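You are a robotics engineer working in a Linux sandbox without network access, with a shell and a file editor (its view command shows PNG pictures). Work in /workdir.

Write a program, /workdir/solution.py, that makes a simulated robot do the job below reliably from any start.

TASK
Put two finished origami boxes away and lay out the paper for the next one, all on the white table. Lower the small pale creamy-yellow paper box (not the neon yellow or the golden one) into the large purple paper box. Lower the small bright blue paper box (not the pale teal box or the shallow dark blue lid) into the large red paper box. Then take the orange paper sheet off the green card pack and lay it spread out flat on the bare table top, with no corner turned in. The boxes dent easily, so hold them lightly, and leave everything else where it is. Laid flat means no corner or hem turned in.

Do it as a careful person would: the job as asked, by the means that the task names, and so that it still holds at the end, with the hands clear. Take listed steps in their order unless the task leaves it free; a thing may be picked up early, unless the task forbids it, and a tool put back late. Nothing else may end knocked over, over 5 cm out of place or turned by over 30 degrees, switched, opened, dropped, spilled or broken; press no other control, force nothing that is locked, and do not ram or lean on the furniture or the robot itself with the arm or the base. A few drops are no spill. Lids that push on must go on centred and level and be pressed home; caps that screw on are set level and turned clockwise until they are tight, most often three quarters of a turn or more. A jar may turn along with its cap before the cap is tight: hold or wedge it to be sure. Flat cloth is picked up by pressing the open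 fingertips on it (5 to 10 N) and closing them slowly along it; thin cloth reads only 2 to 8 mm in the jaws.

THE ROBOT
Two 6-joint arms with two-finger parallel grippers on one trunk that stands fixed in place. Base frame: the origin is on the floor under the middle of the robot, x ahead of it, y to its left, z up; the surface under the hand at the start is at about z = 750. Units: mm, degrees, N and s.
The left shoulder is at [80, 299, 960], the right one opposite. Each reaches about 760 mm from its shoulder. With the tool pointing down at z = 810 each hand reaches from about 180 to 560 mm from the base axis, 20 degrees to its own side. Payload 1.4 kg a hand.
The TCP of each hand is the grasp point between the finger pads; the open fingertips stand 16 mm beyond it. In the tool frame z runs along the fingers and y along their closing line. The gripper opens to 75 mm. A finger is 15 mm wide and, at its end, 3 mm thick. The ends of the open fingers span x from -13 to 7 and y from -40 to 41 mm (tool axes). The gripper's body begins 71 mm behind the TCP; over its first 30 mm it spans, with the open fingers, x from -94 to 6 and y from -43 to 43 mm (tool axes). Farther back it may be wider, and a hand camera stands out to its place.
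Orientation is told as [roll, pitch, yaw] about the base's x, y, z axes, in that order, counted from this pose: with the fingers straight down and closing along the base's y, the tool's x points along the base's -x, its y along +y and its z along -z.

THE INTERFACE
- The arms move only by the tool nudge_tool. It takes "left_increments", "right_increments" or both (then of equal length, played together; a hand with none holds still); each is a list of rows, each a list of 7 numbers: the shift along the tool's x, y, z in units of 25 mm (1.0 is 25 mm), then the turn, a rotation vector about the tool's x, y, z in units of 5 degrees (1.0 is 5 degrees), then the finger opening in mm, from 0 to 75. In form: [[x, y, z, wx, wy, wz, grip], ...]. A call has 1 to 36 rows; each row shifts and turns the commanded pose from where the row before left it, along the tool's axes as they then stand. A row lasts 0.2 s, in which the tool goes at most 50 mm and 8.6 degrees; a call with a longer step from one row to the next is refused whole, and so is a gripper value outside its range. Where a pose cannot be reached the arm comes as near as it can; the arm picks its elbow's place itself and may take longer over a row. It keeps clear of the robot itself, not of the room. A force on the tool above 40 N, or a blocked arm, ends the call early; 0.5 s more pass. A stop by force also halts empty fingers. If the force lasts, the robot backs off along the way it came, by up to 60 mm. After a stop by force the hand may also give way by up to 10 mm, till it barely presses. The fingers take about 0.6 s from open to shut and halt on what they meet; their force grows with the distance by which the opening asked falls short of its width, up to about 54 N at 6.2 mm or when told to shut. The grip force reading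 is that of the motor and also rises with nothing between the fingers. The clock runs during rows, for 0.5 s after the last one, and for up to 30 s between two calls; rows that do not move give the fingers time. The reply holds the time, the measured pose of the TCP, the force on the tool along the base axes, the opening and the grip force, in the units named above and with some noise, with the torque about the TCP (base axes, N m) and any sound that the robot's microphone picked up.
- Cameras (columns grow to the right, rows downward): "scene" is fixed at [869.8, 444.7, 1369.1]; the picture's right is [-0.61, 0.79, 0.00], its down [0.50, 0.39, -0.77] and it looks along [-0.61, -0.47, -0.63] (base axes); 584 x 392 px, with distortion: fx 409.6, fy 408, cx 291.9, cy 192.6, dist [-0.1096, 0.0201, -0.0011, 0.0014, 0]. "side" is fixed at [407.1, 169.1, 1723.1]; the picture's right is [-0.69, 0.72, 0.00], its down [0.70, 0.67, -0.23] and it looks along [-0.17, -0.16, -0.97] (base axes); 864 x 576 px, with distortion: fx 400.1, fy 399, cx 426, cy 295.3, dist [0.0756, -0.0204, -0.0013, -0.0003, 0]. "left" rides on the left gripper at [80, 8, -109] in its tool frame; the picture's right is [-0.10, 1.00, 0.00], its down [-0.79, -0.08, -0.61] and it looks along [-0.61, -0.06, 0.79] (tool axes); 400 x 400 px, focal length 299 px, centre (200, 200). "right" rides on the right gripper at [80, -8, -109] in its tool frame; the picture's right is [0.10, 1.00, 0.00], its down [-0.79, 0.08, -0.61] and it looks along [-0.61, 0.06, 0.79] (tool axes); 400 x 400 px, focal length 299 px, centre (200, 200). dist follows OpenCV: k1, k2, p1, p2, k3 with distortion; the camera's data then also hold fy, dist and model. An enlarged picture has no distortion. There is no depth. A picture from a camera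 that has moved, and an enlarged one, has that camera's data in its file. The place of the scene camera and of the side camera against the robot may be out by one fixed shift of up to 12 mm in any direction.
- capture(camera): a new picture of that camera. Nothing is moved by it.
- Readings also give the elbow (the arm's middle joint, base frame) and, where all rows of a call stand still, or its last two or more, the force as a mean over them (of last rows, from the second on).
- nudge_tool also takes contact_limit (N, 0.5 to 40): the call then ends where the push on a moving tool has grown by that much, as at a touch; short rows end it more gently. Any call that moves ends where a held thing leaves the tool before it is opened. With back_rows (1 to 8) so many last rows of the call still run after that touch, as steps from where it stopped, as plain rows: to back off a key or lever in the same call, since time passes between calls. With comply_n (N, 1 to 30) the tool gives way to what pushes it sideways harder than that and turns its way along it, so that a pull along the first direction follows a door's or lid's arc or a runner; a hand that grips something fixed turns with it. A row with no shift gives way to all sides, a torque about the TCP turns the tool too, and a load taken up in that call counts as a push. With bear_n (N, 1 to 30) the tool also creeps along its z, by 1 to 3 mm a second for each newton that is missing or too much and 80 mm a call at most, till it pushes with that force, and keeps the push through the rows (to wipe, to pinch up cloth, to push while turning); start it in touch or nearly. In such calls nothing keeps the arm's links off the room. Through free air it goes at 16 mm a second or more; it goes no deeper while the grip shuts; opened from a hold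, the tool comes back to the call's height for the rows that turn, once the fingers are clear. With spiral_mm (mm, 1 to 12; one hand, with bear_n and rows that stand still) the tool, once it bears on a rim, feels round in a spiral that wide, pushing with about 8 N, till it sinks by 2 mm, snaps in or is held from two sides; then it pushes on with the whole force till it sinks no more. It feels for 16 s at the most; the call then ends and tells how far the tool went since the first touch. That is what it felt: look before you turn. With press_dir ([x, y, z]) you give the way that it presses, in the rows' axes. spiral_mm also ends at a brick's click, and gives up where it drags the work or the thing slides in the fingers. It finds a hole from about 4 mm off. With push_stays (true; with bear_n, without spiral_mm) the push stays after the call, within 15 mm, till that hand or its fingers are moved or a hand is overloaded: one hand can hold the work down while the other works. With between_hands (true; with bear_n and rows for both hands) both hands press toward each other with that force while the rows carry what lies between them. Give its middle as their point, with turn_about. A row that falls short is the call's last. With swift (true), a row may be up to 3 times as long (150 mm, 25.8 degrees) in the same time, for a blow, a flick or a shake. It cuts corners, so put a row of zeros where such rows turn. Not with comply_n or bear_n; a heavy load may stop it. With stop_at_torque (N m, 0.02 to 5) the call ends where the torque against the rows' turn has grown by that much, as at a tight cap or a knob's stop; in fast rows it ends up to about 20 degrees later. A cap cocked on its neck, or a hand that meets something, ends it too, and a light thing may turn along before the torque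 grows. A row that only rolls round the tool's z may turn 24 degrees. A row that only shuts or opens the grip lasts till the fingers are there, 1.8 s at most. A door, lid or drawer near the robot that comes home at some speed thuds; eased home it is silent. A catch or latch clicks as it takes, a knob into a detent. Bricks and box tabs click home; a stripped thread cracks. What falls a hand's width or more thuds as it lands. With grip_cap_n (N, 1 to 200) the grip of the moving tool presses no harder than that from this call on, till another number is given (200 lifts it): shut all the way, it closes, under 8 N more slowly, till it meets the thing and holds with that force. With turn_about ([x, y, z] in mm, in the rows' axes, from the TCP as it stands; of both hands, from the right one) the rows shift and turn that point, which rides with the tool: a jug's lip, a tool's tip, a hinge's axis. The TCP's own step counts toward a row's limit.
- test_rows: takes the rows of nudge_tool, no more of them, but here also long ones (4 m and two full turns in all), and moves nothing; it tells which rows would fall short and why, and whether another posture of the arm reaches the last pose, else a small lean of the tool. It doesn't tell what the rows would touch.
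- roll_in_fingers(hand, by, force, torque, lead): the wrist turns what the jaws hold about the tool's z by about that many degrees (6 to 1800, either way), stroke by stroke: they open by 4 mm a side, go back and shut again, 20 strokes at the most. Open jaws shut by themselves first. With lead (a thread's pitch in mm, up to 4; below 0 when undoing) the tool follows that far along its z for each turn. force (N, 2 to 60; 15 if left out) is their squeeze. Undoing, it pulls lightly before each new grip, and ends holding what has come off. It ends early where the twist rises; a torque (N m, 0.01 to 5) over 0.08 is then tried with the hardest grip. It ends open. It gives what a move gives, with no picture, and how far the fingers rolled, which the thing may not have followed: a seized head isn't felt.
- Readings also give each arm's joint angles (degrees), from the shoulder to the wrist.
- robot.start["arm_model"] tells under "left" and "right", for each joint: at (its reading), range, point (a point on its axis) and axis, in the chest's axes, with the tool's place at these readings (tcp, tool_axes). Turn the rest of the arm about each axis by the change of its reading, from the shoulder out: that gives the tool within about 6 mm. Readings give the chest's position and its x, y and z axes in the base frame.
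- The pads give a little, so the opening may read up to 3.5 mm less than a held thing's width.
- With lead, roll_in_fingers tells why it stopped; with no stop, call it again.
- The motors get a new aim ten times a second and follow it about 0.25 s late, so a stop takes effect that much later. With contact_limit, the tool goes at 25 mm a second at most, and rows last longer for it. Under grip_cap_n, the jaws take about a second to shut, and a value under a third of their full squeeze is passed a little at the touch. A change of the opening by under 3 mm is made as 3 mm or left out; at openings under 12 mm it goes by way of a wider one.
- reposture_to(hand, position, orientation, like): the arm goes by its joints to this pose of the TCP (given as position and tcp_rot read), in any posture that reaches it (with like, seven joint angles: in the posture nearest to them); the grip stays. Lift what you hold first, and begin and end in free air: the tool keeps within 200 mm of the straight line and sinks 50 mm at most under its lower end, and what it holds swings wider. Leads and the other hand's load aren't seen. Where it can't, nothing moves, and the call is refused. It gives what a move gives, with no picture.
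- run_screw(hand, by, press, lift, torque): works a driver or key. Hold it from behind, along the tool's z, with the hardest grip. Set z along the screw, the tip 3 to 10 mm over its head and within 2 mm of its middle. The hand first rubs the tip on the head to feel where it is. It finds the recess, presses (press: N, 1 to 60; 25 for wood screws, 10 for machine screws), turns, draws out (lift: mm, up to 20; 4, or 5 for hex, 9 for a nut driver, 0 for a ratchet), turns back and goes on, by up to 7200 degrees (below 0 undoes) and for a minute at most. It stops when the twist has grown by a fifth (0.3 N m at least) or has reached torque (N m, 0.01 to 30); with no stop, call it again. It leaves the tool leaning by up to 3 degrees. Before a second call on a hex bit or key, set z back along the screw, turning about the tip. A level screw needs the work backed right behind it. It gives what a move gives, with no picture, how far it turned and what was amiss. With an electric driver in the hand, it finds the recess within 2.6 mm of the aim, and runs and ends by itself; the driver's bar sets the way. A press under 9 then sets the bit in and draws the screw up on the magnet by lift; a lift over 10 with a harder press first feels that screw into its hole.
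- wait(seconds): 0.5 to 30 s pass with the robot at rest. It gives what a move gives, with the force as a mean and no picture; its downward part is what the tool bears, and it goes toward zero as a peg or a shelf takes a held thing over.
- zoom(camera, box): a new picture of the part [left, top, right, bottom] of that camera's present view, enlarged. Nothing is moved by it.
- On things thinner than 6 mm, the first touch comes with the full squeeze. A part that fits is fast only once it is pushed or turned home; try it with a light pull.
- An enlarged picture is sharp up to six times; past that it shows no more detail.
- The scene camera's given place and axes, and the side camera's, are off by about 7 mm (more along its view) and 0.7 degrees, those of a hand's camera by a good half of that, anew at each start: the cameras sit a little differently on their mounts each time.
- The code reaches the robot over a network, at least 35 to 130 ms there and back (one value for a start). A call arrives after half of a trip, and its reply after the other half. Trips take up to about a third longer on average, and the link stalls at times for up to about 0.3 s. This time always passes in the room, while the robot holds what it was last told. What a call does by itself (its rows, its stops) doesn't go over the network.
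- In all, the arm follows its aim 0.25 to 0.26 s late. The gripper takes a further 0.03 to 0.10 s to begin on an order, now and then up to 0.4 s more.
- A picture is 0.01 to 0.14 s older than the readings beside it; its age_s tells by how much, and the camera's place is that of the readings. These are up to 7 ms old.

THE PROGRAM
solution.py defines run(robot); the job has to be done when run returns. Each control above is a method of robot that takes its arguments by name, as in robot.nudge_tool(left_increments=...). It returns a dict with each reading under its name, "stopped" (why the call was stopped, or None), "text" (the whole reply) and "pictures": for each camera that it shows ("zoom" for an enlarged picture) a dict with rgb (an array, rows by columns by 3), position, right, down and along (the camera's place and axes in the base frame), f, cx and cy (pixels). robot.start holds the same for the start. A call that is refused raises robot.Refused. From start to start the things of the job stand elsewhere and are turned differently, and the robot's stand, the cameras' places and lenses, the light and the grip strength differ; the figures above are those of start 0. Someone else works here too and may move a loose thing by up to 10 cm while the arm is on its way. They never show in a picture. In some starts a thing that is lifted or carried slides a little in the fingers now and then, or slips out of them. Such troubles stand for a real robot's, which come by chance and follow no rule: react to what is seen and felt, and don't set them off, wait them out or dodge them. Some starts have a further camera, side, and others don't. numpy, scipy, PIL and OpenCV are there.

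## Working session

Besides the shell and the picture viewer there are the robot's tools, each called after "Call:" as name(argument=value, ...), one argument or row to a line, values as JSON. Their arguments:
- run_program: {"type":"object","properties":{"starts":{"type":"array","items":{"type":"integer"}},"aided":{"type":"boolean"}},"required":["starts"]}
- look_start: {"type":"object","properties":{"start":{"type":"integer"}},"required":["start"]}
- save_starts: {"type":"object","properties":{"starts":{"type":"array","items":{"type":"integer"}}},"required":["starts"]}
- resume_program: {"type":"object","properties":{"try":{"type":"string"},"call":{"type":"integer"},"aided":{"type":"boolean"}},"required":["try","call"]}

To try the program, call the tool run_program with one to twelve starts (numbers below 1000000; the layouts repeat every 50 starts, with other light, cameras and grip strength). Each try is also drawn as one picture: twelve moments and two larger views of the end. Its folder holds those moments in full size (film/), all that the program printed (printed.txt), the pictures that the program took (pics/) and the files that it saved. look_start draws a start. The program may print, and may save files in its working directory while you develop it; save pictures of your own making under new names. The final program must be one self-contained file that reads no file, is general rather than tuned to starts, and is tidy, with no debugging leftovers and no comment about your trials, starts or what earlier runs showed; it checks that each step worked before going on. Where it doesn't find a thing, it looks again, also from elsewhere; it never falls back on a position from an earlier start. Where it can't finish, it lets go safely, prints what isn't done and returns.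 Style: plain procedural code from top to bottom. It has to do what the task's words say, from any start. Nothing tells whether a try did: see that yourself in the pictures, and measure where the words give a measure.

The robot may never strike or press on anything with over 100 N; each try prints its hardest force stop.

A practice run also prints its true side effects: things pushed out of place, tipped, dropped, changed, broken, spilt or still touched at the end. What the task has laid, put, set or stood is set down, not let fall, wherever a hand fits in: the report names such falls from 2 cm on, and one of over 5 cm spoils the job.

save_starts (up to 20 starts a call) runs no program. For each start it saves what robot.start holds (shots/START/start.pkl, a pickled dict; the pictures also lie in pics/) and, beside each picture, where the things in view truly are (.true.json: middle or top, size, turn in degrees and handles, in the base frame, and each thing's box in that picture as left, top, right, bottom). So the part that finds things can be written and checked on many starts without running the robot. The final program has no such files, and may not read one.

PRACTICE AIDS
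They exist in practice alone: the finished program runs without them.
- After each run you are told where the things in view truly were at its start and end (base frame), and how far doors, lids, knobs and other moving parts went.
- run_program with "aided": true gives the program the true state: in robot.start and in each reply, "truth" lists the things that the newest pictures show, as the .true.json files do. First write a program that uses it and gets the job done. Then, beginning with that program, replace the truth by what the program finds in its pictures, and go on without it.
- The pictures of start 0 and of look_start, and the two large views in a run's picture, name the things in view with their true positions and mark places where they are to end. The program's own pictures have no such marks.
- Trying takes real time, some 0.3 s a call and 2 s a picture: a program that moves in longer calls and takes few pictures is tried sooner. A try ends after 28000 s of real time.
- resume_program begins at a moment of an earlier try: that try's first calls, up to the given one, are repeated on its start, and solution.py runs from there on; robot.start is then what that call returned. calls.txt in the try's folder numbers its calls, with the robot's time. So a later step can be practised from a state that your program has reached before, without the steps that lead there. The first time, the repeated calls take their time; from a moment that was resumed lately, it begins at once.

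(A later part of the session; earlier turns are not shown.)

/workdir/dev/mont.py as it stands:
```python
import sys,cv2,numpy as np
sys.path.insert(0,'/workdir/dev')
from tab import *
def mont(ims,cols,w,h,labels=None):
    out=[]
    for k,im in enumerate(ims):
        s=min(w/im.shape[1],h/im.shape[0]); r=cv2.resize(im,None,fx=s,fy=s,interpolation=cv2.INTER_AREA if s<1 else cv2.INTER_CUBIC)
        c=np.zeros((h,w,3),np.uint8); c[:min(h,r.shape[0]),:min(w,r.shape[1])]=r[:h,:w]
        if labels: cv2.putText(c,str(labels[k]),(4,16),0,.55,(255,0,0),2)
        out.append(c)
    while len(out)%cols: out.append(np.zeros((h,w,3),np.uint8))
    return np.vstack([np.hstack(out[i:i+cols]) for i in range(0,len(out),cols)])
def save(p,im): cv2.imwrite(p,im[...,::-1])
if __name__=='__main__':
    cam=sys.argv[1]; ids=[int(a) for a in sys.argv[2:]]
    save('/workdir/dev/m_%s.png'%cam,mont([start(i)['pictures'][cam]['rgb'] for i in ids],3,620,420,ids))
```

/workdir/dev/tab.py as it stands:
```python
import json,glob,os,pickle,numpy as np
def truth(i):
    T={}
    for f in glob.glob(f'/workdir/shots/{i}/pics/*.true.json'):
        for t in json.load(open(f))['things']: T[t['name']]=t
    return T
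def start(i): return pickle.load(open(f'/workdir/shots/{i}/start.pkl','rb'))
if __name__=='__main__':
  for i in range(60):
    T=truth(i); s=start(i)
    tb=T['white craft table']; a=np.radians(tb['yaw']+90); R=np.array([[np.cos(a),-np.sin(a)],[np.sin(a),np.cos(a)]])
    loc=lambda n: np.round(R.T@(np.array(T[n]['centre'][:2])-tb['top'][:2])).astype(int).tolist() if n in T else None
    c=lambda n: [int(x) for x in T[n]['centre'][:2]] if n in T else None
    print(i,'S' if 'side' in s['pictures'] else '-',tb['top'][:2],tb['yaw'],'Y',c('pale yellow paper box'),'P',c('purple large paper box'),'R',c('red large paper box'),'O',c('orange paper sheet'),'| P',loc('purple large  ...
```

View /workdir/dev/c.png

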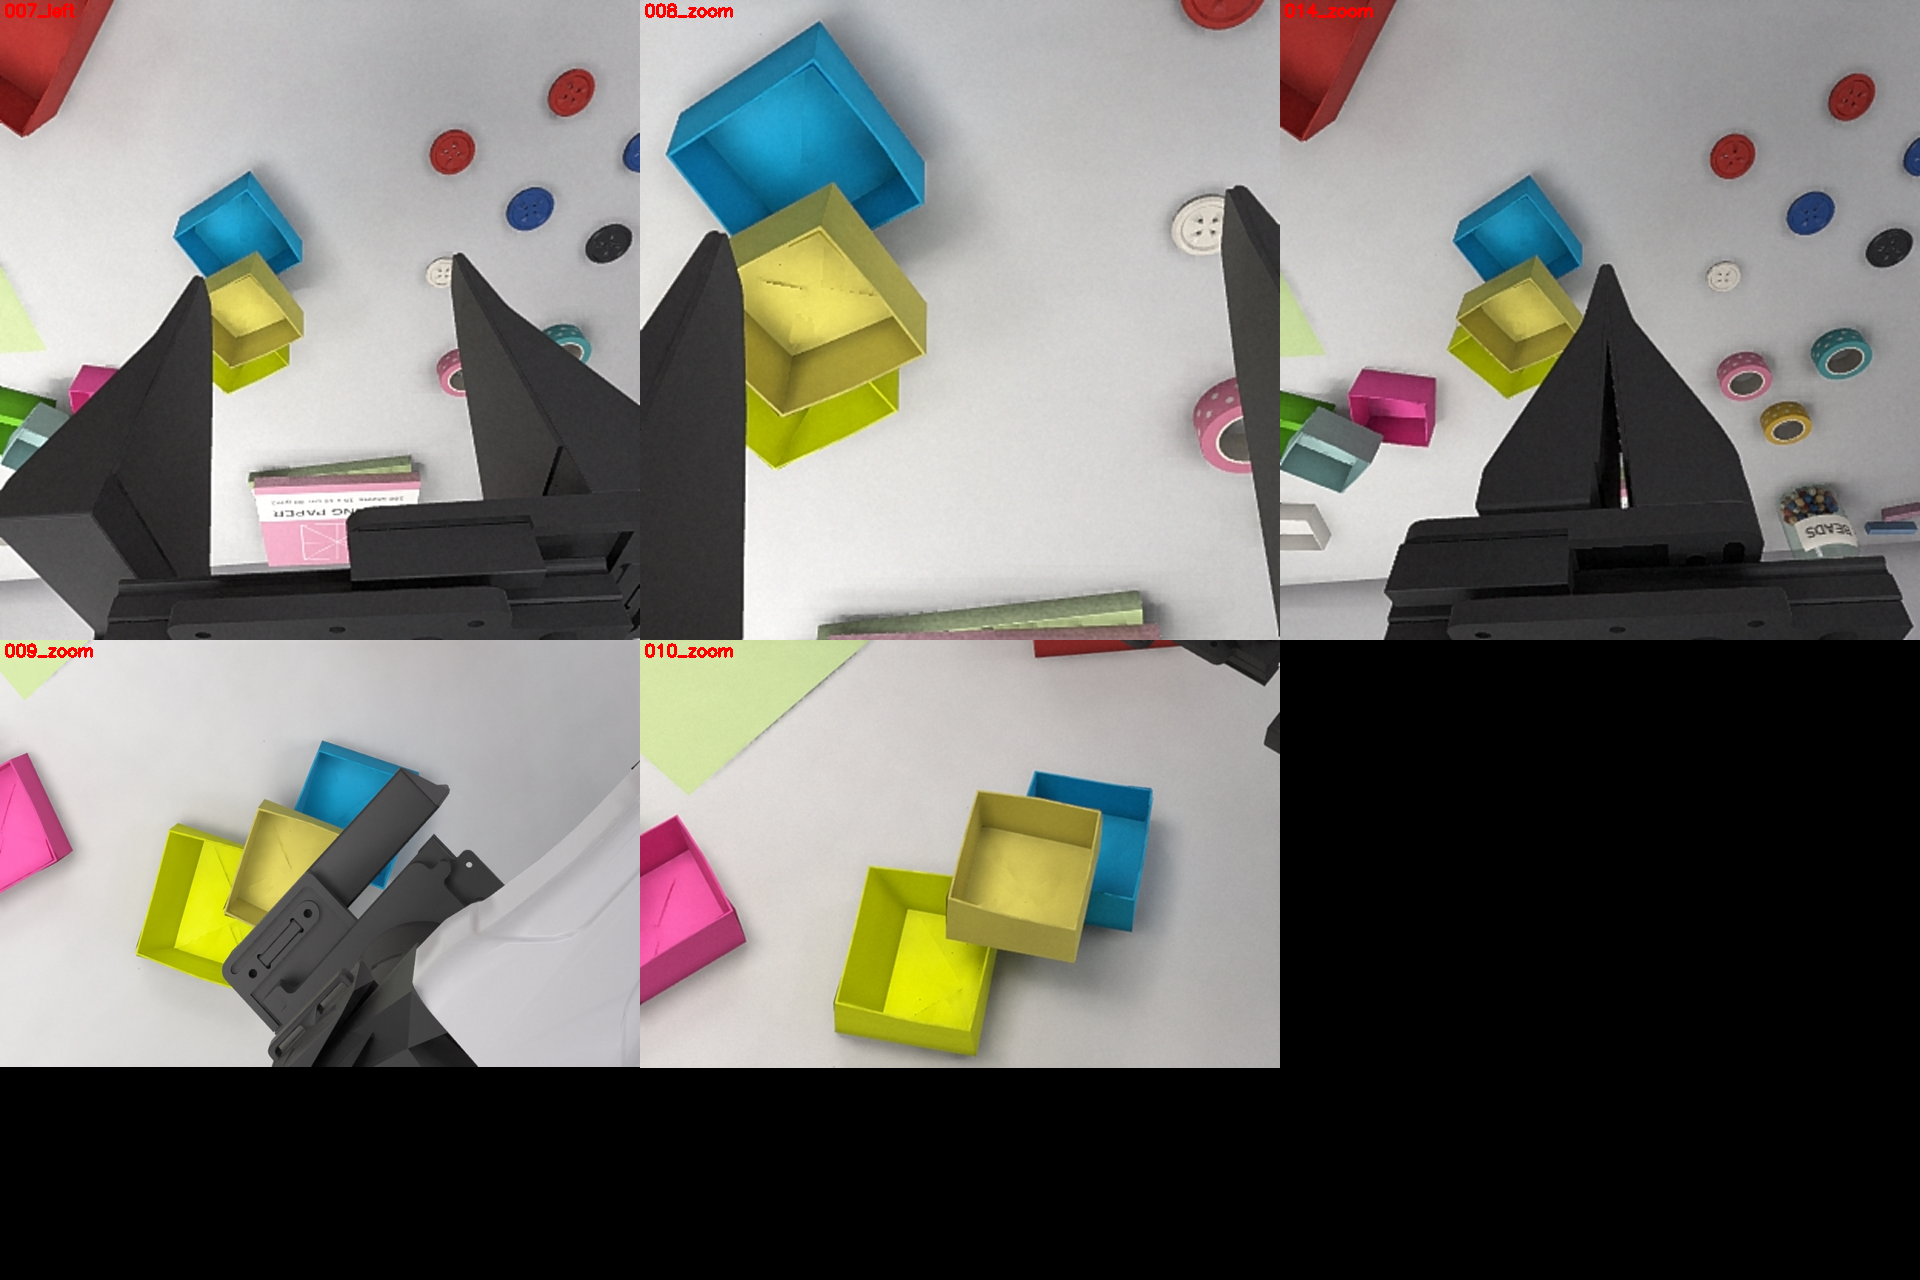

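```bash
cd /workdir; cat > dev/camerr.py <<'E'
import sys,json,numpy as np
sys.path.insert(0,'/workdir/dev')
from tab import *
from scipy.optimize import least_squares
from scipy.spatial.transform import Rotation as Rot
def corners(t):
    if 'corners' in t: return np.array(t['corners'])
    c=np.array(t['centre']); s=np.array(t['size'])/2; R=Rot.from_euler('z',t['yaw'],degrees=True).as_matrix()
    return np.array([c+R@(s*[a,b,d]) for a in(-1,1) for b in (-1,1) for d in(-1,1)])
for i in range(20):
  s=start(i)
  for cam in('left','right'):
    p=s['pictures'][cam]; T=[t for t in json.load(open(f'shots/{i}/pics/000_{cam}.true.json'))['things'] if 'box' in t and ('paper box' in t['name'] or 'pack' in t['name'] or 'button' in t['name']) and min(t['box'])>1 and max(t['box'])<399]
    if len(T)<3: continue
    R0=np.array([p['right'],p['down'],p['along']]).T
    def res(x):
        R=Rot.from_rotvec(x[:3]).as_matrix()@R0; o=p['position']+x[3:]; r=[]
        for t in T:
            q=(corners(t)-o)@R; u=q[:,:2]/q[:,2:]*p['f']+200
            b=np.r_[u.min(0),u.max(0)]-t['box']
            r+=list(b) if 'button' not in t['name'] else [(b[0]+b[2])/2,(b[1]+b[3])/2]
        return np.array(r)
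    f=least_squares(res,np.zeros(6),loss='soft_l1',x_scale=[.01]*3+[3]*3)
    Rd=Rot.from_rotvec(f.x[:3]).as_matrix(); tcp=np.array(s[cam+'_position'])
    print(i,cam,len(T),'rot',np.degrees(f.x[:3]).round(1),'dpos',f.x[3:].round(1),'dtcp',(p['position']+f.x[3:]+Rd@(tcp-p['position'])-tcp).round(1),'rms',np.sqrt(np.mean(f.fun**2)).round(1))
E
python3 dev/camerr.py
```

```text
0 left 7 rot [-0.4  0.3 -0.6] dpos [-1.  13.9  5. ] dtcp [-1.6 12.5  4.7] rms 2.1
1 left 6 rot [-1.5 -3.  -0.3] dpos [-8.1  1.3 -0.3] dtcp [-2.6 -2.   4.2] rms 1.8
2 left 8 rot [-3.6 -0.3  0.8] dpos [-6.4  4.9  4. ] dtcp [-5.6 -0.6  5.2] rms 2.4
3 left 4 rot [ 2.1 -1.3 -1.8] dpos [-0.6  2.8  1.5] dtcp [1.6 4.1 3.1] rms 11.6
3 right 7 rot [ 4.7 43.   6.5] dpos [324.9 -73.2 187.4] dtcp [227.7 -58.7 161.8] rms 14.2
4 left 9 rot [-0.2 -3.1 -3. ] dpos [-3.2  4.7 -0.7] dtcp [ 2.  -0.1  3.8] rms 2.7
5 right 4 rot [-2. -4. -0.] dpos [-16.8  -7.4 -19.1] dtcp [ -9.4 -11.1 -13.4] rms 3.8
6 left 8 rot [ 1.9 -2.2 -0.7] dpos [-6.7  1.9  2.5] dtcp [-2.7  4.4  5.4] rms 1.4
7 left 4 rot [-0.3  2.   5.7] dpos [-1.7 -4.9 30.9] dtcp [-5.1  2.3 28.2] rms 6.2
7 right 6 rot [-1.6  0.2  4.8] dpos [-11.7   3.7   1.8] dtcp [-12.8   7.3   1.3] rms 8.0
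8 left 8 rot [-3.1 -0.8  3.3] dpos [-2.9  1.7  2.9] dtcp [-0.8  0.6  4.6] rms 1.6
9 left 4 rot [4.6 3.2 2.2] dpos [12.3  1.  12.4] dtcp [ 6.4 12.8  7.8] rms 0.4
9 right 5 rot [-1.2 -0.2 -2. ] dpos [-10.   -1.1  -6.9] dtcp [-9.4 -6.1 -6.7] rms 6.8
10 left 6 rot [-1.2  2.1 -0.6] dpos [7.9 2.  3.5] dtcp [ 3.8 -1.1  0.8] rms 1.6
11 left 4 rot [ 0.1 -0.1  0.9] dpos [ -3.4 -11.8  11.4] dtcp [ -3.1 -10.4  11.5] rms 11.8
11 right 5 rot [-2.  -5.8 -1. ] dpos [-25.2   5.4 -12.4] dtcp [-14.4   0.1  -4.2] rms 5.1
12 left 7 rot [ 0.4  2.2 -2.7] dpos [12.6  8.6  1. ] dtcp [ 7.8  5.7 -2.1] rms 1.8
13 left 3 rot [1.9 1.8 0.8] dpos [11.6 10.7 -1.7] dtcp [ 8.3 15.5 -4.3] rms 0.1
13 right 6 rot [ 0.5  2.6 -0.1] dpos [ 4.2 -9.1 15. ] dtcp [-0.7 -8.4 11.6] rms 8.6
14 left 5 rot [-1.8  7.1 -1.6] dpos [14.9 13.2 39.1] dtcp [ 0.7  7.6 30.3] rms 2.1
15 left 4 rot [-0.9 -4.   1.4] dpos [ -4.3 -11.2  -2.6] dtcp [  3.2 -10.9   3.5] rms 2.3
15 right 7 rot [2.3 3.3 1.3] dpos [-1.1 -6.4  3.4] dtcp [-7.6 -0.3 -0.7] rms 9.2
16 left 7 rot [-1.2 -3.2 -1.2] dpos [-2.7  9.9 -5.3] dtcp [ 3.   5.9 -0.5] rms 5.1
17 left 7 rot [ 1.7 -1.  -4. ] dpos [-3.8 12.5 -1.7] dtcp [-2.5 10.  -0.5] rms 3.1
18 left 8 rot [-1.6 -0.4  0.1] dpos [ 0.9  6.7 -4.3] dtcp [ 1.6  3.9 -3.6] rms 1.8
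19 left 4 rot [-3.  -4.3  0. ] dpos [-14.6   0.3  -4.9] dtcp [-6.7 -5.2  1.9] rms 11.8
19 right 6 rot [ 1.1 -7.2 -3.6] dpos [-29.7  -7.8 -23.5] dtcp [-15.9 -11.1 -12.4] rms 8.1
```

```bash
cd /workdir; cat > dev/lib0.py <<'E'
import numpy as np, pickle, cv2
from scipy.spatial.transform import Rotation as Rot
DOWN=np.diag([-1.,1,-1])
def rz(a): return Rot.from_euler('z',a,degrees=True).as_matrix()
def ry(a): return Rot.from_euler('y',a,degrees=True).as_matrix()
def rx(a): return Rot.from_euler('x',a,degrees=True).as_matrix()
def ori(yaw,lean=0): return rz(yaw)@ry(-lean)@DOWN
S={}
LOG=[]
def init(robot):
    S['robot']=robot; S['r']=robot.start; S['truth']={}
    note(robot.start)
    S['cmd']={h:pose(h) for h in('left','right')}
    S['grip']={h:robot.start[h+'_grip_width'] for h in('left','right')}
def note(r):
    if 'left_position' in r: S['r']=r
    for t in r.get('truth',[]): S['truth'][t['name']]=t
    return r
def pose(h):
    r=S['r']; return np.array(r[h+'_position']),Rot.from_euler('xyz',r[h+'_tcp_rot'],degrees=True).as_matrix()@DOWN
def rows(p,R,p1,R1,g,step=20,astep=5,n=None):
    w=Rot.from_matrix(R.T@R1).as_rotvec()
    n=n or max(1,int(np.ceil(max(np.linalg.norm(p1-p)/step,np.degrees(np.linalg.norm(w))/astep))))
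    out=[]
    for k in range(n):
        Rk=R@Rot.from_rotvec(w*k/n).as_matrix()
        out.append([*map(float,Rk.T@(p1-p)/n/25),*map(float,np.degrees(w)/n/5),float(g)])
    return out
def show(h,tag=''):
    r=S['r']; c=S['cmd'][h]; p,R=pose(h)
    ex={k:v for k,v in r.items() if k not in('text','truth','pictures','stopped','time_s','arm_model') and not k.startswith(('left_','right_','chest')) and 'joints allow' not in k}
    print(tag,'t',r['time_s'],'p',r[h+'_position'],'err',(p-c[0]).round(1),'rerr',np.degrees(Rot.from_matrix(R@c[1].T).as_rotvec()).round(1),'F',r.get(h+'_mean force',r[h+'_force']),'g',r[h+'_grip_width'],r[h+'_grip_force'],'q',r[h+'_joint angles'],r['stopped'] or '',ex or '')
def go(h,p1=None,R1=None,g=None,step=25,astep=6,n=None,tag='',**kw):
    p,R=S['cmd'][h]
    p1=p if p1 is None else np.array(p1,float); R1=R if R1 is None else R1
    if g is not None: S['grip'][h]=g
    rs=rows(p,R,p1,R1,S['grip'][h],step,astep,n)
    for i in range(0,len(rs),36):
        r=note(S['robot'].nudge_tool(**{h+'_increments':rs[i:i+36]},**kw))
        if r['stopped']: break
    S['cmd'][h]=(p1,R1)
    show(h,tag)
    if r['stopped']: S['cmd'][h]=pose(h)
    return r
def snap(cam,box=None,tag=''):
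    r=note(S['robot'].capture(camera=cam) if box is None else S['robot'].zoom(camera=cam,box=[int(b) for b in box]))
    p=r['pictures'][cam if box is None else 'zoom']
    LOG.append(dict(cam=cam,tag=tag,pic=p,truth=dict(S['truth']),r={k:v for k,v in S['r'].items() if k not in('pictures','truth')}))
    return p
def dump(): pickle.dump(LOG,open('log.pkl','wb'))
def proj(p,X):
    q=(np.atleast_2d(X)-p['position'])@np.array([p['right'],p['down'],p['along']]).T
    x,y=q[:,0]/q[:,2],q[:,1]/q[:,2]
    if 'dist' in p:
        k1,k2,p1,p2,k3=p['dist']; r2=x*x+y*y; d=1+k1*r2+k2*r2*r2
        x,y=x*d+2*p1*x*y+p2*(r2+2*x*x),y*d+p1*(r2+2*y*y)+2*p2*x*y
    return np.c_[x*p['f']+p['cx'],y*p.get('fy',p['f'])+p['cy']]
def spy(X,cam='scene',half=110,tag=''):
    p=S['robot'].start['pictures'][cam]; u=proj(p,X)[0]; H,W=p['rgb'].shape[:2]
    a=half*p['f']/np.linalg.norm(np.array(X)-p['position'])
    b=[max(0,u[0]-a),max(0,u[1]-a*.67),min(W,u[0]+a),min(H,u[1]+a*.67)]
    if b[2]-b[0]>12 and b[3]-b[1]>12: return snap(cam,b,tag)
def T(n):
    t=S['truth'][n]; return t
def pt(*ns):
    for n in ns:
        t=T(n); print('   TRUE',n,t['centre'],t.get('yaw'),t.get('tilt'),t.get('foot_top_z'),t.get('own_corners',''),t.get('top_z',''),t.get('lies_open',''),{k:v for k,v in t.items() if k not in('name','centre','yaw','tilt','foot_top_z','own_corners','corners','top_z','lies_open','size','box')} or '')
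YB,BB,PB,RB,OS,PK='pale yellow paper box','blue paper box','purple large paper box','red large paper box','orange paper sheet','sealed card pack'
E
cat > dev/e1.py <<'E'
def run(robot):
    init(robot); h='left'
    show(h)
    p0=S['cmd'][h][0]
    for k in range(6): go(h,S['cmd'][h][0]+[1.5,0,0],tag='+x')
    for k in range(8): go(h,S['cmd'][h][0]+[-1.5,0,0],tag='-x')
    for k in range(6): go(h,S['cmd'][h][0]+[0,1.5,0],tag='+y')
    for k in range(8): go(h,S['cmd'][h][0]+[0,-1.5,0],tag='-y')
    go(h,[400,260,900],ori(0,10)); snap(h)
    go(h,[500,200,880],ori(25,30)); snap(h)
    go(h,[560,210,850],ori(25,30)); snap(h)
    for k in range(6): go(h,S['cmd'][h][0]+[0,1.5,0],tag='+y')
    for k in range(8): go(h,S['cmd'][h][0]+[0,-1.5,0],tag='-y')
    for k in range(6): go(h,S['cmd'][h][0]+[0,0,1.5],tag='+z')
    for k in range(8): go(h,S['cmd'][h][0]+[0,0,-1.5],tag='-z')
    snap(h)
    go(h,[560,260,860],ori(-65,20)); snap(h)
    go(h,[400,200,880],ori(-47,0)); snap(h)
    go(h,[400,200,880],ori(43,0)); snap(h)
    go(h,[300,200,880],ori(-13,0)); snap(h)
    for g in (75,60,45,30,15,5,0):
        go(h,g=g); snap(h,tag='g%d'%g)
    snap(h,[160,130,240,210])
    dump()
E
cat dev/lib0.py dev/e1.py > solution.py
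```

```text
(no output)
```

Call:
run_program(
  starts=[0],
  aided=true,
)

```text
start 0: the program ran to its end; ended at 66 s after 86 calls; force stops 0; side effects: none; picture: runs/006_start0/film.png
truly, at the start (base frame, mm): pale yellow paper box middle [602.0, 231.0, 788.0], turned -65.0 degrees; purple large paper box middle [280.0, 197.0, 768.0], turned 167.0 degrees; blue paper box middle [566.0, 233.0, 763.0], turned -64.0 degrees; red large paper box middle [437.0, 150.0, 768.0], turned -47.0 degrees; orange paper sheet middle [360.0, -80.0, 763.0], its own corners [[280.0, -10.0, 763.0], [290.0, -160.0, 763.0], [440.0, -150.0, 763.0], [430.0, 0.0, 763.0]], 100% lying open; white craft table top [490.0, 0.0, 750.0], turned -90.0 degrees; sealed card pack middle [360.0, -80.0, 756.0], turned -90.0 degrees; coat button middle [530.0, 360.0, 752.0], turned -61.0 degrees; coat button middle [505.0, 420.0, 752.0], turned -24.0 degrees; pale green paper sheet middle [570.0, 0.0, 751.0], its own corners [[498.0, 78.0, 752.0], [492.0, -72.0, 754.0], [641.0, -78.0, 750.0], [648.0, 72.0, 750.0]], 100% lying open; coat button middle [490.0, 500.0, 752.0], turned -19.0 degrees; coat button middle [570.0, 410.0, 752.0], turned -77.0 degrees; coat button middle [540.0, 470.0, 752.0], turned -40.0 degrees; coat button middle [610.0, 360.0, 752.0], turned -3.0 degrees; coat button middle [600.0, 465.0, 752.0], turned -56.0 degrees; eraser middle [530.0, 560.0, 756.0], turned -70.0 degrees
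truly, at the end (base frame, mm): pale yellow paper box middle [602.0, 231.0, 788.0], turned -65.0 degrees; purple large paper box middle [280.0, 197.0, 768.0], turned 167.0 degrees; blue paper box middle [566.0, 233.0, 763.0], turned -64.0 degrees; red large paper box middle [437.0, 150.0, 768.0], turned -47.0 degrees; orange paper sheet middle [360.0, -80.0, 763.0], its own corners [[280.0, -10.0, 763.0], [290.0, -160.0, 763.0], [440.0, -150.0, 763.0], [430.0, 0.0, 763.0]], 100% lying open; white craft table top [490.0, 0.0, 750.0], turned -90.0 degrees; sealed card pack middle [360.0, -80.0, 756.0], turned -90.0 degrees; coat button middle [530.0, 360.0, 752.0], turned -61.0 degrees; coat button middle [505.0, 420.0, 752.0], turned -24.0 degrees; pale green paper sheet middle [570.0, 0.0, 751.0], its own corners [[498.0, 78.0, 752.0], [492.0, -72.0, 754.0], [641.0, -78.0, 750.0], [648.0, 72.0, 750.0]], 100% lying open; coat button middle [570.0, 410.0, 752.0], turned -77.0 degrees; coat button middle [610.0, 360.0, 752.0], turned -3.0 degrees; neon yellow paper box middle [645.0, 212.0, 763.0], turned -62.0 degrees; coat button middle [490.0, 500.0, 752.0], turned -19.0 degrees; coat button middle [540.0, 470.0, 752.0], turned -40.0 degrees; coat button middle [600.0, 465.0, 752.0], turned -56.0 degrees
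 75.0 0.0 q [13.5, 42.2, 0.0, 76.4, 37.1, 108.0, 34.7]  
-z t 44.0 p [560.0, 207.7, 857.1] err [0.  0.7 4.1] rerr [-0.3 -0.1 -0. ] F [-5.7, 2.3, 0.6] g 75.0 0.1 q [13.6, 42.3, 0.0, 76.4, 36.8, 108.0, 34.7]  
-z t 44.7 p [560.0, 207.8, 857.0] err [0.  0.8 5.5] rerr [-0.3 -0.1 -0. ] F [-2.5, 0.7, 0.7] g 75.0 0.1 q [13.5, 42.3, 0.0, 76.4, 36.8, 108.0, 34.7]  
-z t 45.5 p [561.4, 207.3, 856.4] err [1.4 0.3 6.4] rerr [-0.3 -0.5 -0. ] F [0.4, 0.0, 1.9] g 75.0 0.1 q [13.6, 42.3, 0.0, 76.7, 36.2, 108.0, 34.7]  
-z t 46.2 p [561.4, 207.4, 856.1] err [1.4 0.4 7.6] rerr [-0.3 -0.5 -0. ] F [-1.2, 0.8, 1.5] g 75.0 0.0 q [13.6, 42.3, 0.0, 76.7, 36.2, 108.0, 34.7]  
-z t 47.0 p [561.7, 206.9, 855.3] err [ 1.7 -0.1  8.3] rerr [-0.4 -0.6 -0.1] F [0.4, 0.4, 2.5] g 75.0 0.0 q [13.6, 42.4, 0.0, 76.7, 35.9, 108.0, 34.7]  
 t 50.8 p [560.7, 259.3, 864.1] err [ 0.7 -0.7  4.1] rerr [ 0.2 -0.6  0.2] F [-4.5, -1.0, -1.4] g 75.0 0.1 q [3.2, 51.9, 0.0, 55.3, 62.4, 72.8, -60.1]  
 t 52.7 p [402.9, 201.1, 876.8] err [ 2.9  1.1 -3.2] rerr [-0.3  0.2 -0. ] F [0.4, 1.6, 0.6] g 75.0 0.0 q [19.2, 30.4, 0.0, 89.6, 60.1, 89.7, -27.8]  
 t 56.5 p [400.0, 197.9, 876.6] err [ 0.  -2.1 -3.4] rerr [-0.1  0.4 -0.5] F [7.4, -2.4, -0.9] g 75.0 0.1 q [10.9, 27.3, 0.0, 94.4, 58.6, 89.9, 53.4]  
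 t 59.3 p [300.3, 200.2, 878.4] err [ 0.3  0.2 -1.6] rerr [-0.1  0.5  0.7] F [6.1, -0.6, 0.9] g 75.0 0.0 q [20.9, 11.8, 0.0, 115.3, 53.3, 89.7, 8.6]  
 t 60.1 p [300.1, 200.0, 879.0] err [ 0.1  0.  -1. ] rerr [-0.1  0.4  0.6] F [4.45, -1.03, -0.06] g 75.0 0.1 q [21.0, 11.6, 0.0, 115.4, 53.3, 89.7, 8.6]  
 t 61.1 p [300.1, 200.2, 878.9] err [ 0.1  0.2 -1.1] rerr [-0.   0.4  0.6] F [1.79, 0.45, -0.29] g 59.9 0.2 q [21.0, 11.6, 0.0, 115.4, 53.3, 89.9, 8.6]  
 t 62.1 p [300.0, 200.2, 878.8] err [ 0.   0.2 -1.2] rerr [-0.1  0.4  0.5] F [3.53, -1.01, -0.16] g 45.1 0.0 q [21.0, 11.6, 0.0, 115.5, 53.3, 89.7, 8.4]  
 t 63.2 p [300.2, 200.5, 878.8] err [ 0.2  0.5 -1.2] rerr [-0.   0.3  0.5] F [1.77, 0.24, -0.51] g 30.0 0.0 q [20.9, 11.6, 0.0, 115.5, 53.3, 89.8, 8.4]  
 t 64.2 p [300.6, 200.0, 878.8] err [ 0.6  0.  -1.2] rerr [-0.1  0.2  0.4] F [2.11, -0.22, -0.23] g 15.1 0.2 q [21.1, 11.6, 0.0, 115.5, 53.1, 89.9, 8.5]  
 t 65.2 p [299.9, 200.0, 878.7] err [-0.1  0.  -1.3] rerr [-0.   0.4  0.4] F [0.2, 0.02, -0.39] g 5.9 0.2 q [21.1, 11.6, 0.0, 115.5, 53.3, 89.9, 8.5]  
 t 66.2 p [300.3, 200.1, 878.7] err [ 0.3  0.1 -1.3] rerr [-0.1  0.3  0.5] F [2.32, -0.84, -0.22] g 0.0 42.0 q [21.0, 11.6, 0.0, 115.5, 53.2, 89.8, 8.5]
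```

```bash
cd /workdir; cat $(ls -d runs/*|tail -1)/printed.txt | cut -c1-260
```

```text
 t 0.0 p [301.2, 290.4, 1030.7] err [0. 0. 0.] rerr [0. 0. 0.] F [-0.6, 0.8, 0.6] g 75.0 0.1 q [1.9, 3.8, 0.0, 89.1, 87.1, 90.0, 2.0]  
+x t 0.8 p [301.3, 290.5, 1030.6] err [-1.4  0.1 -0.1] rerr [0.  0.1 0. ] F [-1.4, -0.1, -2.3] g 75.0 0.0 q [1.9, 3.8, 0.0, 89.1, 87.1, 90.0, 1.9]  
+x t 1.5 p [302.0, 290.1, 1030.4] err [-2.2 -0.3 -0.3] rerr [0.  0.1 0. ] F [-4.2, 0.2, -3.0] g 75.0 0.0 q [1.9, 4.0, 0.0, 88.9, 87.1, 90.0, 2.0]  
+x t 2.3 p [303.4, 290.7, 1030.4] err [-2.3  0.3 -0.3] rerr [-0.   0.1  0.1] F [-3.6, -0.1, -2.9] g 75.0 0.2 q [1.9, 4.3, 0.0, 88.6, 87.0, 90.0, 1.9]  
+x t 3.0 p [305.3, 290.3, 1030.1] err [-1.9 -0.1 -0.6] rerr [-0.   0.1  0.1] F [-4.6, -0.6, -3.3] g 75.0 0.0 q [1.9, 4.7, 0.0, 88.1, 87.1, 90.0, 1.9]  
+x t 3.8 p [307.5, 290.4, 1031.1] err [-1.2  0.   0.4] rerr [ 0.  -0.   0.1] F [-4.7, 0.6, -3.7] g 75.0 0.1 q [1.9, 5.2, 0.0, 87.5, 87.3, 90.0, 1.9]  
+x t 4.5 p [308.4, 290.6, 1030.3] err [-1.8  0.2 -0.4] rerr [-0.   0.2  0.2] F [-5.6, -1.1, -4.3] g 75.0 0.0 q [1.8, 5.4, 0.0, 87.4, 87.2, 90.0, 1.9]  
-x t 5.2 p [308.4, 290.1, 1030.4] err [-0.3 -0.3 -0.3] rerr [-0.   0.1  0.1] F [-2.0, 1.0, -0.3] g 75.0 0.1 q [1.9, 5.4, 0.0, 87.4, 87.2, 90.0, 1.9]  
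-x t 6.0 p [308.4, 290.1, 1030.4] err [ 1.2 -0.3 -0.3] rerr [-0.   0.1  0.1] F [-0.3, -0.2, -0.5] g 75.0 0.1 q [1.9, 5.4, 0.0, 87.4, 87.2, 90.0, 1.9]  
-x t 6.8 p [308.2, 290.2, 1030.4] err [ 2.5 -0.2 -0.3] rerr [-0.   0.1  0.1] F [3.1, 0.2, 1.7] g 75.0 0.1 q [1.9, 5.4, 0.0, 87.5, 87.2, 90.0, 1.9]  
-x t 7.5 p [306.1, 289.9, 1029.7] err [ 1.9 -0.5 -1. ] rerr [0.  0.4 0. ] F [5.2, 0.2, 3.2] g 75.0 0.0 q [1.9, 5.2, 0.0, 87.9, 87.2, 90.0, 2.0]  
-x t 8.2 p [304.6, 290.5, 1029.6] err [ 1.9  0.1 -1.1] rerr [-0.   0.4  0.1] F [2.9, 0.0, 1.2] g 75.0 0.0 q [1.8, 4.8, 0.0, 88.3, 87.2, 90.0, 1.9]  
-x t 9.0 p [303.0, 290.7, 1029.0] err [ 1.8  0.3 -1.7] rerr [-0.   0.5  0.1] F [4.1, -0.4, 1.6] g 75.0 0.1 q [1.8, 4.5, 0.0, 88.8, 87.1, 90.0, 1.9]  
-x t 9.7 p [301.3, 290.7, 1029.6] err [ 1.6  0.3 -1.1] rerr [-0.   0.3  0.1] F [3.7, -0.6, 2.6] g 75.0 0.1 q [1.8, 4.0, 0.0, 89.1, 87.1, 90.0, 1.9]  
-x t 10.5 p [299.9, 290.5, 1029.1] err [ 1.7  0.1 -1.6] rerr [-0.   0.5  0.1] F [4.0, -0.6, 3.7] g 75.0 0.0 q [1.9, 3.8, 0.0, 89.5, 87.1, 90.0, 1.9]  
+y t 11.2 p [299.9, 291.4, 1029.5] err [ 1.7 -0.5 -1.2] rerr [-0.   0.4  0.2] F [3.3, -0.2, 1.0] g 75.0 0.0 q [1.7, 3.7, 0.0, 89.5, 87.1, 90.0, 1.9]  
+y t 12.0 p [299.8, 291.7, 1029.5] err [ 1.6 -1.7 -1.2] rerr [-0.   0.4  0.1] F [2.9, -1.7, 1.9] g 75.0 0.1 q [1.7, 3.7, 0.0, 89.5, 87.1, 90.0, 1.8]  
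+y t 12.7 p [299.6, 293.3, 1028.7] err [ 1.4 -1.6 -2. ] rerr [-0.   0.5  0.1] F [3.9, -1.4, 2.4] g 75.0 0.1 q [1.3, 3.7, 0.0, 89.7, 87.0, 90.0, 1.4]  
+y t 13.5 p [299.4, 295.1, 1028.9] err [ 1.2 -1.3 -1.8] rerr [-0.   0.4  0.1] F [2.3, 0.1, 2.8] g 75.0 0.1 q [1.0, 3.7, 0.0, 89.7, 87.0, 90.0, 1.1]  
+y t 14.2 p [299.3, 297.1, 1029.0] err [ 1.1 -0.8 -1.7] rerr [-0.   0.4  0.1] F [3.5, -1.0, 2.3] g 75.0 0.1 q [0.6, 3.6, 0.0, 89.7, 87.0, 90.0, 0.7]  
+y t 15.0 p [299.0, 297.6, 1029.1] err [ 0.8 -1.8 -1.6] rerr [-0.   0.5  0.1] F [0.7, -1.0, 0.7] g 75.0 0.0 q [0.5, 3.6, 0.0, 89.7, 87.0, 90.0, 0.5]  
-y t 15.7 p [299.1, 297.5, 1029.0] err [ 0.9 -0.4 -1.7] rerr [-0.   0.5  0.1] F [0.6, -1.0, 0.0] g 75.0 0.0 q [0.5, 3.6, 0.0, 89.7, 87.0, 90.0, 0.6]  
-y t 16.4 p [299.4, 296.9, 1028.9] err [ 1.2  0.5 -1.8] rerr [0.  0.4 0. ] F [2.9, -0.3, 1.5] g 75.0 0.0 q [0.6, 3.6, 0.0, 89.7, 87.0, 90.0, 0.6]  
-y t 17.2 p [299.5, 296.0, 1028.9] err [ 1.3  1.1 -1.8] rerr [0.  0.4 0. ] F [3.0, 1.0, -0.1] g 75.0 0.0 q [0.8, 3.6, 0.0, 89.7, 87.0, 90.0, 0.8]  
-y t 17.9 p [299.1, 295.4, 1029.2] err [ 0.9  2.  -1.5] rerr [ 0.   0.5 -0.1] F [1.4, 0.8, 0.5] g 75.0 0.1 q [0.9, 3.6, 0.0, 89.7, 87.0, 90.0, 0.9]  
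-y t 18.7 p [299.0, 293.3, 1029.1] err [ 0.8  1.4 -1.6] rerr [ 0.   0.5 -0.1] F [2.4, 0.2, 0.5] g 75.0 0.0 q [1.4, 3.6, 0.0, 89.7, 87.0, 90.0, 1.3]  
-y t 19.4 p [299.1, 291.8, 1028.9] err [ 0.9  1.4 -1.8] rerr [ 0.   0.5 -0.1] F [0.6, 1.1, 0.2] g 75.0 0.1 q [1.7, 3.6, 0.0, 89.7, 87.0, 90.0, 1.6]  
-y t 20.2 p [299.2, 289.8, 1029.2] err [ 1.   0.9 -1.5] rerr [ 0.   0.5 -0.1] F [1.0, 0.6, -0.4] g 75.0 0.1 q [2.1, 3.6, 0.0, 89.7, 87.0, 90.0, 2.0]  
-y t 20.9 p [299.0, 288.3, 1029.3] err [ 0.8  0.9 -1.4] rerr [0.  0.5 0. ] F [-1.9, 0.2, -1.7] g 75.0 0.1 q [2.4, 3.6, 0.0, 89.7, 87.0, 90.0, 2.3]  
 t 22.9 p [400.4, 260.5, 903.4] err [0.4 0.5 3.4] rerr [-0.7 -0.2 -0.2] F [-1.7, 1.2, 1.9] g 75.0 0.0 q [6.0, 17.5, 0.0, 101.0, 51.4, 90.4, 5.9]  
 t 24.7 p [498.5, 201.4, 882.3] err [-1.5  1.4  2.3] rerr [-0.1  0.5 -0.3] F [-7.1, 2.2, -0.5] g 75.0 0.0 q [16.4, 28.5, 0.0, 92.5, 36.0, 109.0, 37.1]  
 t 25.9 p [560.8, 209.9, 854.9] err [ 0.8 -0.1  4.9] rerr [ 0.1 -0.5  0. ] F [-10.2, 2.1, 0.3] g 75.0 0.0 q [13.4, 42.2, 0.0, 77.1, 35.9, 108.3, 34.5]  
+y t 26.7 p [561.0, 211.2, 855.3] err [ 1.  -0.3  5.3] rerr [ 0.1 -0.5  0. ] F [-3.6, 0.3, 0.2] g 75.0 0.1 q [13.3, 42.2, 0.0, 77.1, 35.9, 108.3, 34.4]  
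+y t 27.4 p [561.2, 212.3, 855.1] err [ 1.2 -0.7  5.1] rerr [ 0.1 -0.5  0. ] F [-0.8, -0.4, 0.6] g 75.0 0.1 q [13.1, 42.2, 0.0, 77.1, 35.9, 108.2, 34.2]  
+y t 28.3 p [561.0, 213.0, 854.8] err [ 1.  -1.5  4.8] rerr [ 0.1 -0.4  0.1] F [5.8, -2.4, 1.0] g 75.0 0.0 q [13.0, 42.2, 0.0, 77.2, 35.8, 108.2, 34.1]  
+y t 29.0 p [560.2, 214.7, 852.1] err [ 0.2 -1.3  2.1] rerr [ 0.1 -0.2  0.2] F [2.2, -1.5, 2.1] g 75.0 0.2 q [12.8, 42.2, 0.0, 77.7, 35.4, 108.0, 34.1]  
+y t 29.8 p [559.4, 216.7, 851.2] err [-0.6 -0.8  1.2] rerr [ 0.1 -0.1  0.4] F [2.1, -1.4, 1.2] g 75.0 0.0 q [12.6, 42.2, 0.0, 78.0, 35.3, 108.0, 34.0]  
+y t 30.5 p [559.8, 218.2, 850.8] err [-0.2 -0.8  0.8] rerr [0.1 0.  0.2] F [0.7, -1.6, 0.2] g 75.0 0.0 q [12.5, 42.2, 0.0, 78.1, 35.2, 107.9, 33.8]  
-y t 31.2 p [559.7, 217.9, 850.9] err [-0.3  0.4  0.9] rerr [0.1 0.  0.2] F [1.4, 0.4, -0.7] g 75.0 0.0 q [12.5, 42.2, 0.0, 78.1, 35.2, 107.9, 33.8]  
-y t 32.0 p [559.2, 216.9, 850.8] err [-0.8  0.9  0.8] rerr [0.1 0.  0.2] F [1.3, -0.4, 0.3] g 75.0 0.0 q [12.6, 42.2, 0.0, 78.1, 35.2, 107.9, 33.8]  
-y t 32.7 p [559.2, 216.2, 850.8] err [-0.8  1.7  0.8] rerr [0.1 0.  0.1] F [-1.5, -0.3, -0.7] g 75.0 0.0 q [12.7, 42.2, 0.0, 78.1, 35.2, 107.9, 33.9]  
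-y t 33.5 p [559.1, 215.7, 850.8] err [-0.9  2.7  0.8] rerr [0.1 0.  0.1] F [-1.9, 0.5, 0.0] g 75.0 0.0 q [12.8, 42.2, 0.0, 78.1, 35.2, 107.9, 33.9]  
-y t 34.2 p [558.9, 214.6, 850.6] err [-1.1  3.1  0.6] rerr [-0.   0.   0.1] F [-2.6, 1.5, 0.0] g 75.0 0.0 q [12.9, 42.2, 0.0, 78.0, 35.2, 107.9, 34.0]  
-y t 35.0 p [558.9, 213.4, 850.7] err [-1.1  3.4  0.7] rerr [-0.   0.   0.1] F [-2.9, 1.1, -0.3] g 75.0 0.1 q [13.0, 42.2, 0.0, 78.0, 35.2, 107.9, 34.1]  
-y t 35.7 p [558.3, 211.7, 850.7] err [-1.7  3.2  0.7] rerr [-0.1 -0.   0. ] F [-5.6, 2.9, -1.2] g 75.0 0.0 q [13.2, 42.2, 0.0, 78.0, 35.4, 107.9, 34.3]  
-y t 36.5 p [559.3, 209.1, 852.4] err [-0.7  2.1  2.4] rerr [-0.3 -0.2 -0. ] F [-5.2, 2.4, -0.9] g 75.0 0.0 q [13.4, 42.2, 0.0, 77.6, 35.5, 108.0, 34.6]  
+z t 37.2 p [559.6, 208.8, 853.8] err [-0.4  1.8  2.3] rerr [-0.3 -0.2 -0. ] F [-5.4, 2.1, -0.5] g 75.0 0.1 q [13.4, 42.2, 0.0, 77.3, 35.8, 108.0, 34.6]  
+z t 38.0 p [558.8, 208.3, 853.8] err [-1.2  1.3  0.8] rerr [-0.2 -0.1 -0.1] F [-2.9, 0.7, 0.4] g 75.0 0.1 q [13.5, 42.2, 0.0, 77.3, 36.1, 107.9, 34.6]  
+z t 38.8 p [558.9, 208.3, 855.1] err [-1.1  1.3  0.6] rerr [-0.2  0.   0. ] F [-7.1, 3.1, -0.7] g 75.0 0.2 q [13.5, 42.2, 0.0, 76.9, 36.5, 107.9, 34.7]  
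+z t 39.5 p [558.4, 207.9, 855.3] err [-1.6  0.9 -0.7] rerr [-0.2  0.1  0. ] F [-6.3, 1.0, -0.5] g 75.0 0.0 q [13.6, 42.2, 0.0, 76.9, 36.7, 108.0, 34.7]  
+z t 40.3 p [559.6, 207.9, 857.4] err [-0.4  0.9 -0.1] rerr [-0.2 -0.1 -0.1] F [0.1, 0.8, -1.5] g 75.0 0.0 q [13.6, 42.2, 0.0, 76.4, 37.0, 108.0, 34.7]  
+z t 41.0 p [559.0, 207.7, 857.2] err [-1.   0.7 -1.8] rerr [-0.2  0.1  0. ] F [-2.3, 1.8, -0.6] g 75.0 0.0 q [13.6, 42.2, 0.0, 76.4, 37.1, 108.0, 34.7]  
-z t 41.8 p [559.0, 207.9, 857.1] err [-1.   0.9 -0.4] rerr [-0.2  0.1  0. ] F [-1.5, 0.9, -0.5] g 75.0 0.0 q [13.6, 42.2, 0.0, 76.4, 37.1, 108.0, 34.7]  
-z t 42.5 p [559.0, 208.0, 857.0] err [-1.  1.  1.] rerr [-0.2  0.1  0. ] F [-0.8, 1.0, 1.1] g 75.0 0.0 q [13.5, 42.2, 0.0, 76.4, 37.1, 108.0, 34.7]  
-z t 43.2 p [559.1, 208.1, 857.0] err [-0.9  1.1  2.5] rerr [-0.2  0.1  0. ] F [-0.5, -0.3, 0.7] g 75.0 0.0 q [13.5, 42.2, 0.0, 76.4, 37.1, 108.0, 34.7]  
-z t 44.0 p [560.0, 207.7, 857.1] err [0.  0.7 4.1] rerr [-0.3 -0.1 -0. ] F [-5.7, 2.3, 0.6] g 75.0 0.1 q [13.6, 42.3, 0.0, 76.4, 36.8, 108.0, 34.7]  
-z t 44.7 p [560.0, 207.8, 857.0] err [0.  0.8 5.5] rerr [-0.3 -0.1 -0. ] F [-2.5, 0.7, 0.7] g 75.0 0.1 q [13.5, 42.3, 0.0, 76.4, 36.8, 108.0, 34.7]  
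-z t 45.5 p [561.4, 207.3, 856.4] err [1.4 0.3 6.4] rerr [-0.3 -0.5 -0. ] F [0.4, 0.0, 1.9] g 75.0 0.1 q [13.6, 42.3, 0.0, 76.7, 36.2, 108.0, 34.7]  
-z t 46.2 p [561.4, 207.4, 856.1] err [1.4 0.4 7.6] rerr [-0.3 -0.5 -0. ] F [-1.2, 0.8, 1.5] g 75.0 0.0 q [13.6, 42.3, 0.0, 76.7, 36.2, 108.0, 34.7]  
-z t 47.0 p [561.7, 206.9, 855.3] err [ 1.7 -0.1  8.3] rerr [-0.4 -0.6 -0.1] F [0.4, 0.4, 2.5] g 75.0 0.0 q [13.6, 42.4, 0.0, 76.7, 35.9, 108.0, 34.7]  
 t 50.8 p [560.7, 259.3, 864.1] err [ 0.7 -0.7  4.1] rerr [ 0.2 -0.6  0.2] F [-4.5, -1.0, -1.4] g 75.0 0.1 q [3.2, 51.9, 0.0, 55.3, 62.4, 72.8, -60.1]  
 t 52.7 p [402.9, 201.1, 876.8] err [ 2.9  1.1 -3.2] rerr [-0.3  0.2 -0. ] F [0.4, 1.6, 0.6] g 75.0 0.0 q [19.2, 30.4, 0.0, 89.6, 60.1, 89.7, -27.8]  
 t 56.5 p [400.0, 197.9, 876.6] err [ 0.  -2.1 -3.4] rerr [-0.1  0.4 -0.5] F [7.4, -2.4, -0.9] g 75.0 0.1 q [10.9, 27.3, 0.0, 94.4, 58.6, 89.9, 53.4]  
 t 59.3 p [300.3, 200.2, 878.4] err [ 0.3  0.2 -1.6] rerr [-0.1  0.5  0.7] F [6.1, -0.6, 0.9] g 75.0 0.0 q [20.9, 11.8, 0.0, 115.3, 53.3, 89.7, 8.6]  
 t 60.1 p [300.1, 200.0, 879.0] err [ 0.1  0.  -1. ] rerr [-0.1  0.4  0.6] F [4.45, -1.03, -0.06] g 75.0 0.1 q [21.0, 11.6, 0.0, 115.4, 53.3, 89.7, 8.6]  
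 t 61.1 p [300.1, 200.2, 878.9] err [ 0.1  0.2 -1.1] rerr [-0.   0.4  0.6] F [1.79, 0.45, -0.29] g 59.9 0.2 q [21.0, 11.6, 0.0, 115.4, 53.3, 89.9, 8.6]  
 t 62.1 p [300.0, 200.2, 878.8] err [ 0.   0.2 -1.2] rerr [-0.1  0.4  0.5] F [3.53, -1.01, -0.16] g 45.1 0.0 q [21.0, 11.6, 0.0, 115.5, 53.3, 89.7, 8.4]  
 t 63.2 p [300.2, 200.5, 878.8] err [ 0.2  0.5 -1.2] rerr [-0.   0.3  0.5] F [1.77, 0.24, -0.51] g 30.0 0.0 q [20.9, 11.6, 0.0, 115.5, 53.3, 89.8, 8.4]  
 t 64.2 p [300.6, 200.0, 878.8] err [ 0.6  0.  -1.2] rerr [-0.1  0.2  0.4] F [2.11, -0.22, -0.23] g 15.1 0.2 q [21.1, 11.6, 0.0, 115.5, 53.1, 89.9, 8.5]  
 t 65.2 p [299.9, 200.0, 878.7] err [-0.1  0.  -1.3] rerr [-0.   0.4  0.4] F [0.2, 0.02, -0.39] g 5.9 0.2 q [21.1, 11.6, 0.0, 115.5, 53.3, 89.9, 8.5]  
 t 66.2 p [300.3, 200.1, 878.7] err [ 0.3  0.1 -1.3] rerr [-0.1  0.3  0.5] F [2.32, -0.84, -0.22] g 0.0 42.0 q [21.0, 11.6, 0.0, 115.5, 53.2, 89.8, 8.5]  
```

```bash
cd /workdir; cat >> dev/lib0.py <<'E'
def tip2tcp(tip,R): return np.array(tip,float)-R@[-3,0,16]
def settle(h,p,R,n=2,tag=''):
    for k in range(n):
        e=p-pose(h)[0]
        if np.linalg.norm(e)<1.5: break
        go(h,S['cmd'][h][0]+e,R,tag=tag)
def d2(a): return np.array([np.cos(np.radians(a)),np.sin(np.radians(a)),0])
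E
cat > dev/e2.py <<'E'
def run(robot):
    init(robot); h='left'
    for name,yaw,lean,side,cap in ((PB,-13,0,1,3),(RB,-47,0,1,200),(YB,25,25,-1,3)):
        t=T(name); c=np.array(t['centre']); R=ori(yaw,lean)
        tip=c+d2(yaw+90)*side*(t['size'][0]/2-1); tip[2]=t['foot_top_z'][1]-14
        p=tip2tcp(tip,R)
        go(h,p+[0,0,60],R,g=26,tag='above')
        go(h,p,step=8,tag='down'); settle(h,p,R)
        snap(h,tag='pre'); spy(c,'scene',80); pt(name)
        go(h,g=0,n=1,grip_cap_n=cap,tag='shut')
        go(h,n=3,tag='hold')
        snap(h,tag='shut'); pt(name)
        c0=S['cmd'][h][0]
        go(h,c0+[0,0,40],step=8,tag='lift')
        snap(h,tag='lift'); spy(c+[0,0,30],'scene',80); pt(name)
        go(h,c0,step=8,tag='down'); 
        go(h,g=14,n=1,tag='open')
        go(h,c0+[0,0,70],step=8,tag='up'); snap(h,tag='up'); pt(name)
    dump()
E
cat dev/lib0.py dev/e2.py > solution.py; cat > dev/last.sh <<'E'
ls -d /workdir/runs/*|tail -${1:-1}
E
cat > dev/vlog.py <<'E'
import sys,glob,pickle
sys.path.insert(0,'/workdir/dev')
from mont import *
d=sorted(glob.glob('/workdir/runs/*'))[-int(sys.argv[1])] if len(sys.argv[1])<3 else glob.glob('/workdir/runs/'+sys.argv[1]+'*')[0]
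L=pickle.load(open(d+'/log.pkl','rb')); cols,w,h=map(int,sys.argv[2:5])
idx=eval('list(range(len(L)))'+sys.argv[5]) if len(sys.argv)>5 else range(len(L))
save('/workdir/dev/c.png',mont([L[i]['pic']['rgb'] for i in idx],cols,w,h,['%d %s'%(i,L[i]['tag']) for i in idx]))
E
```

```text
(no output)
```

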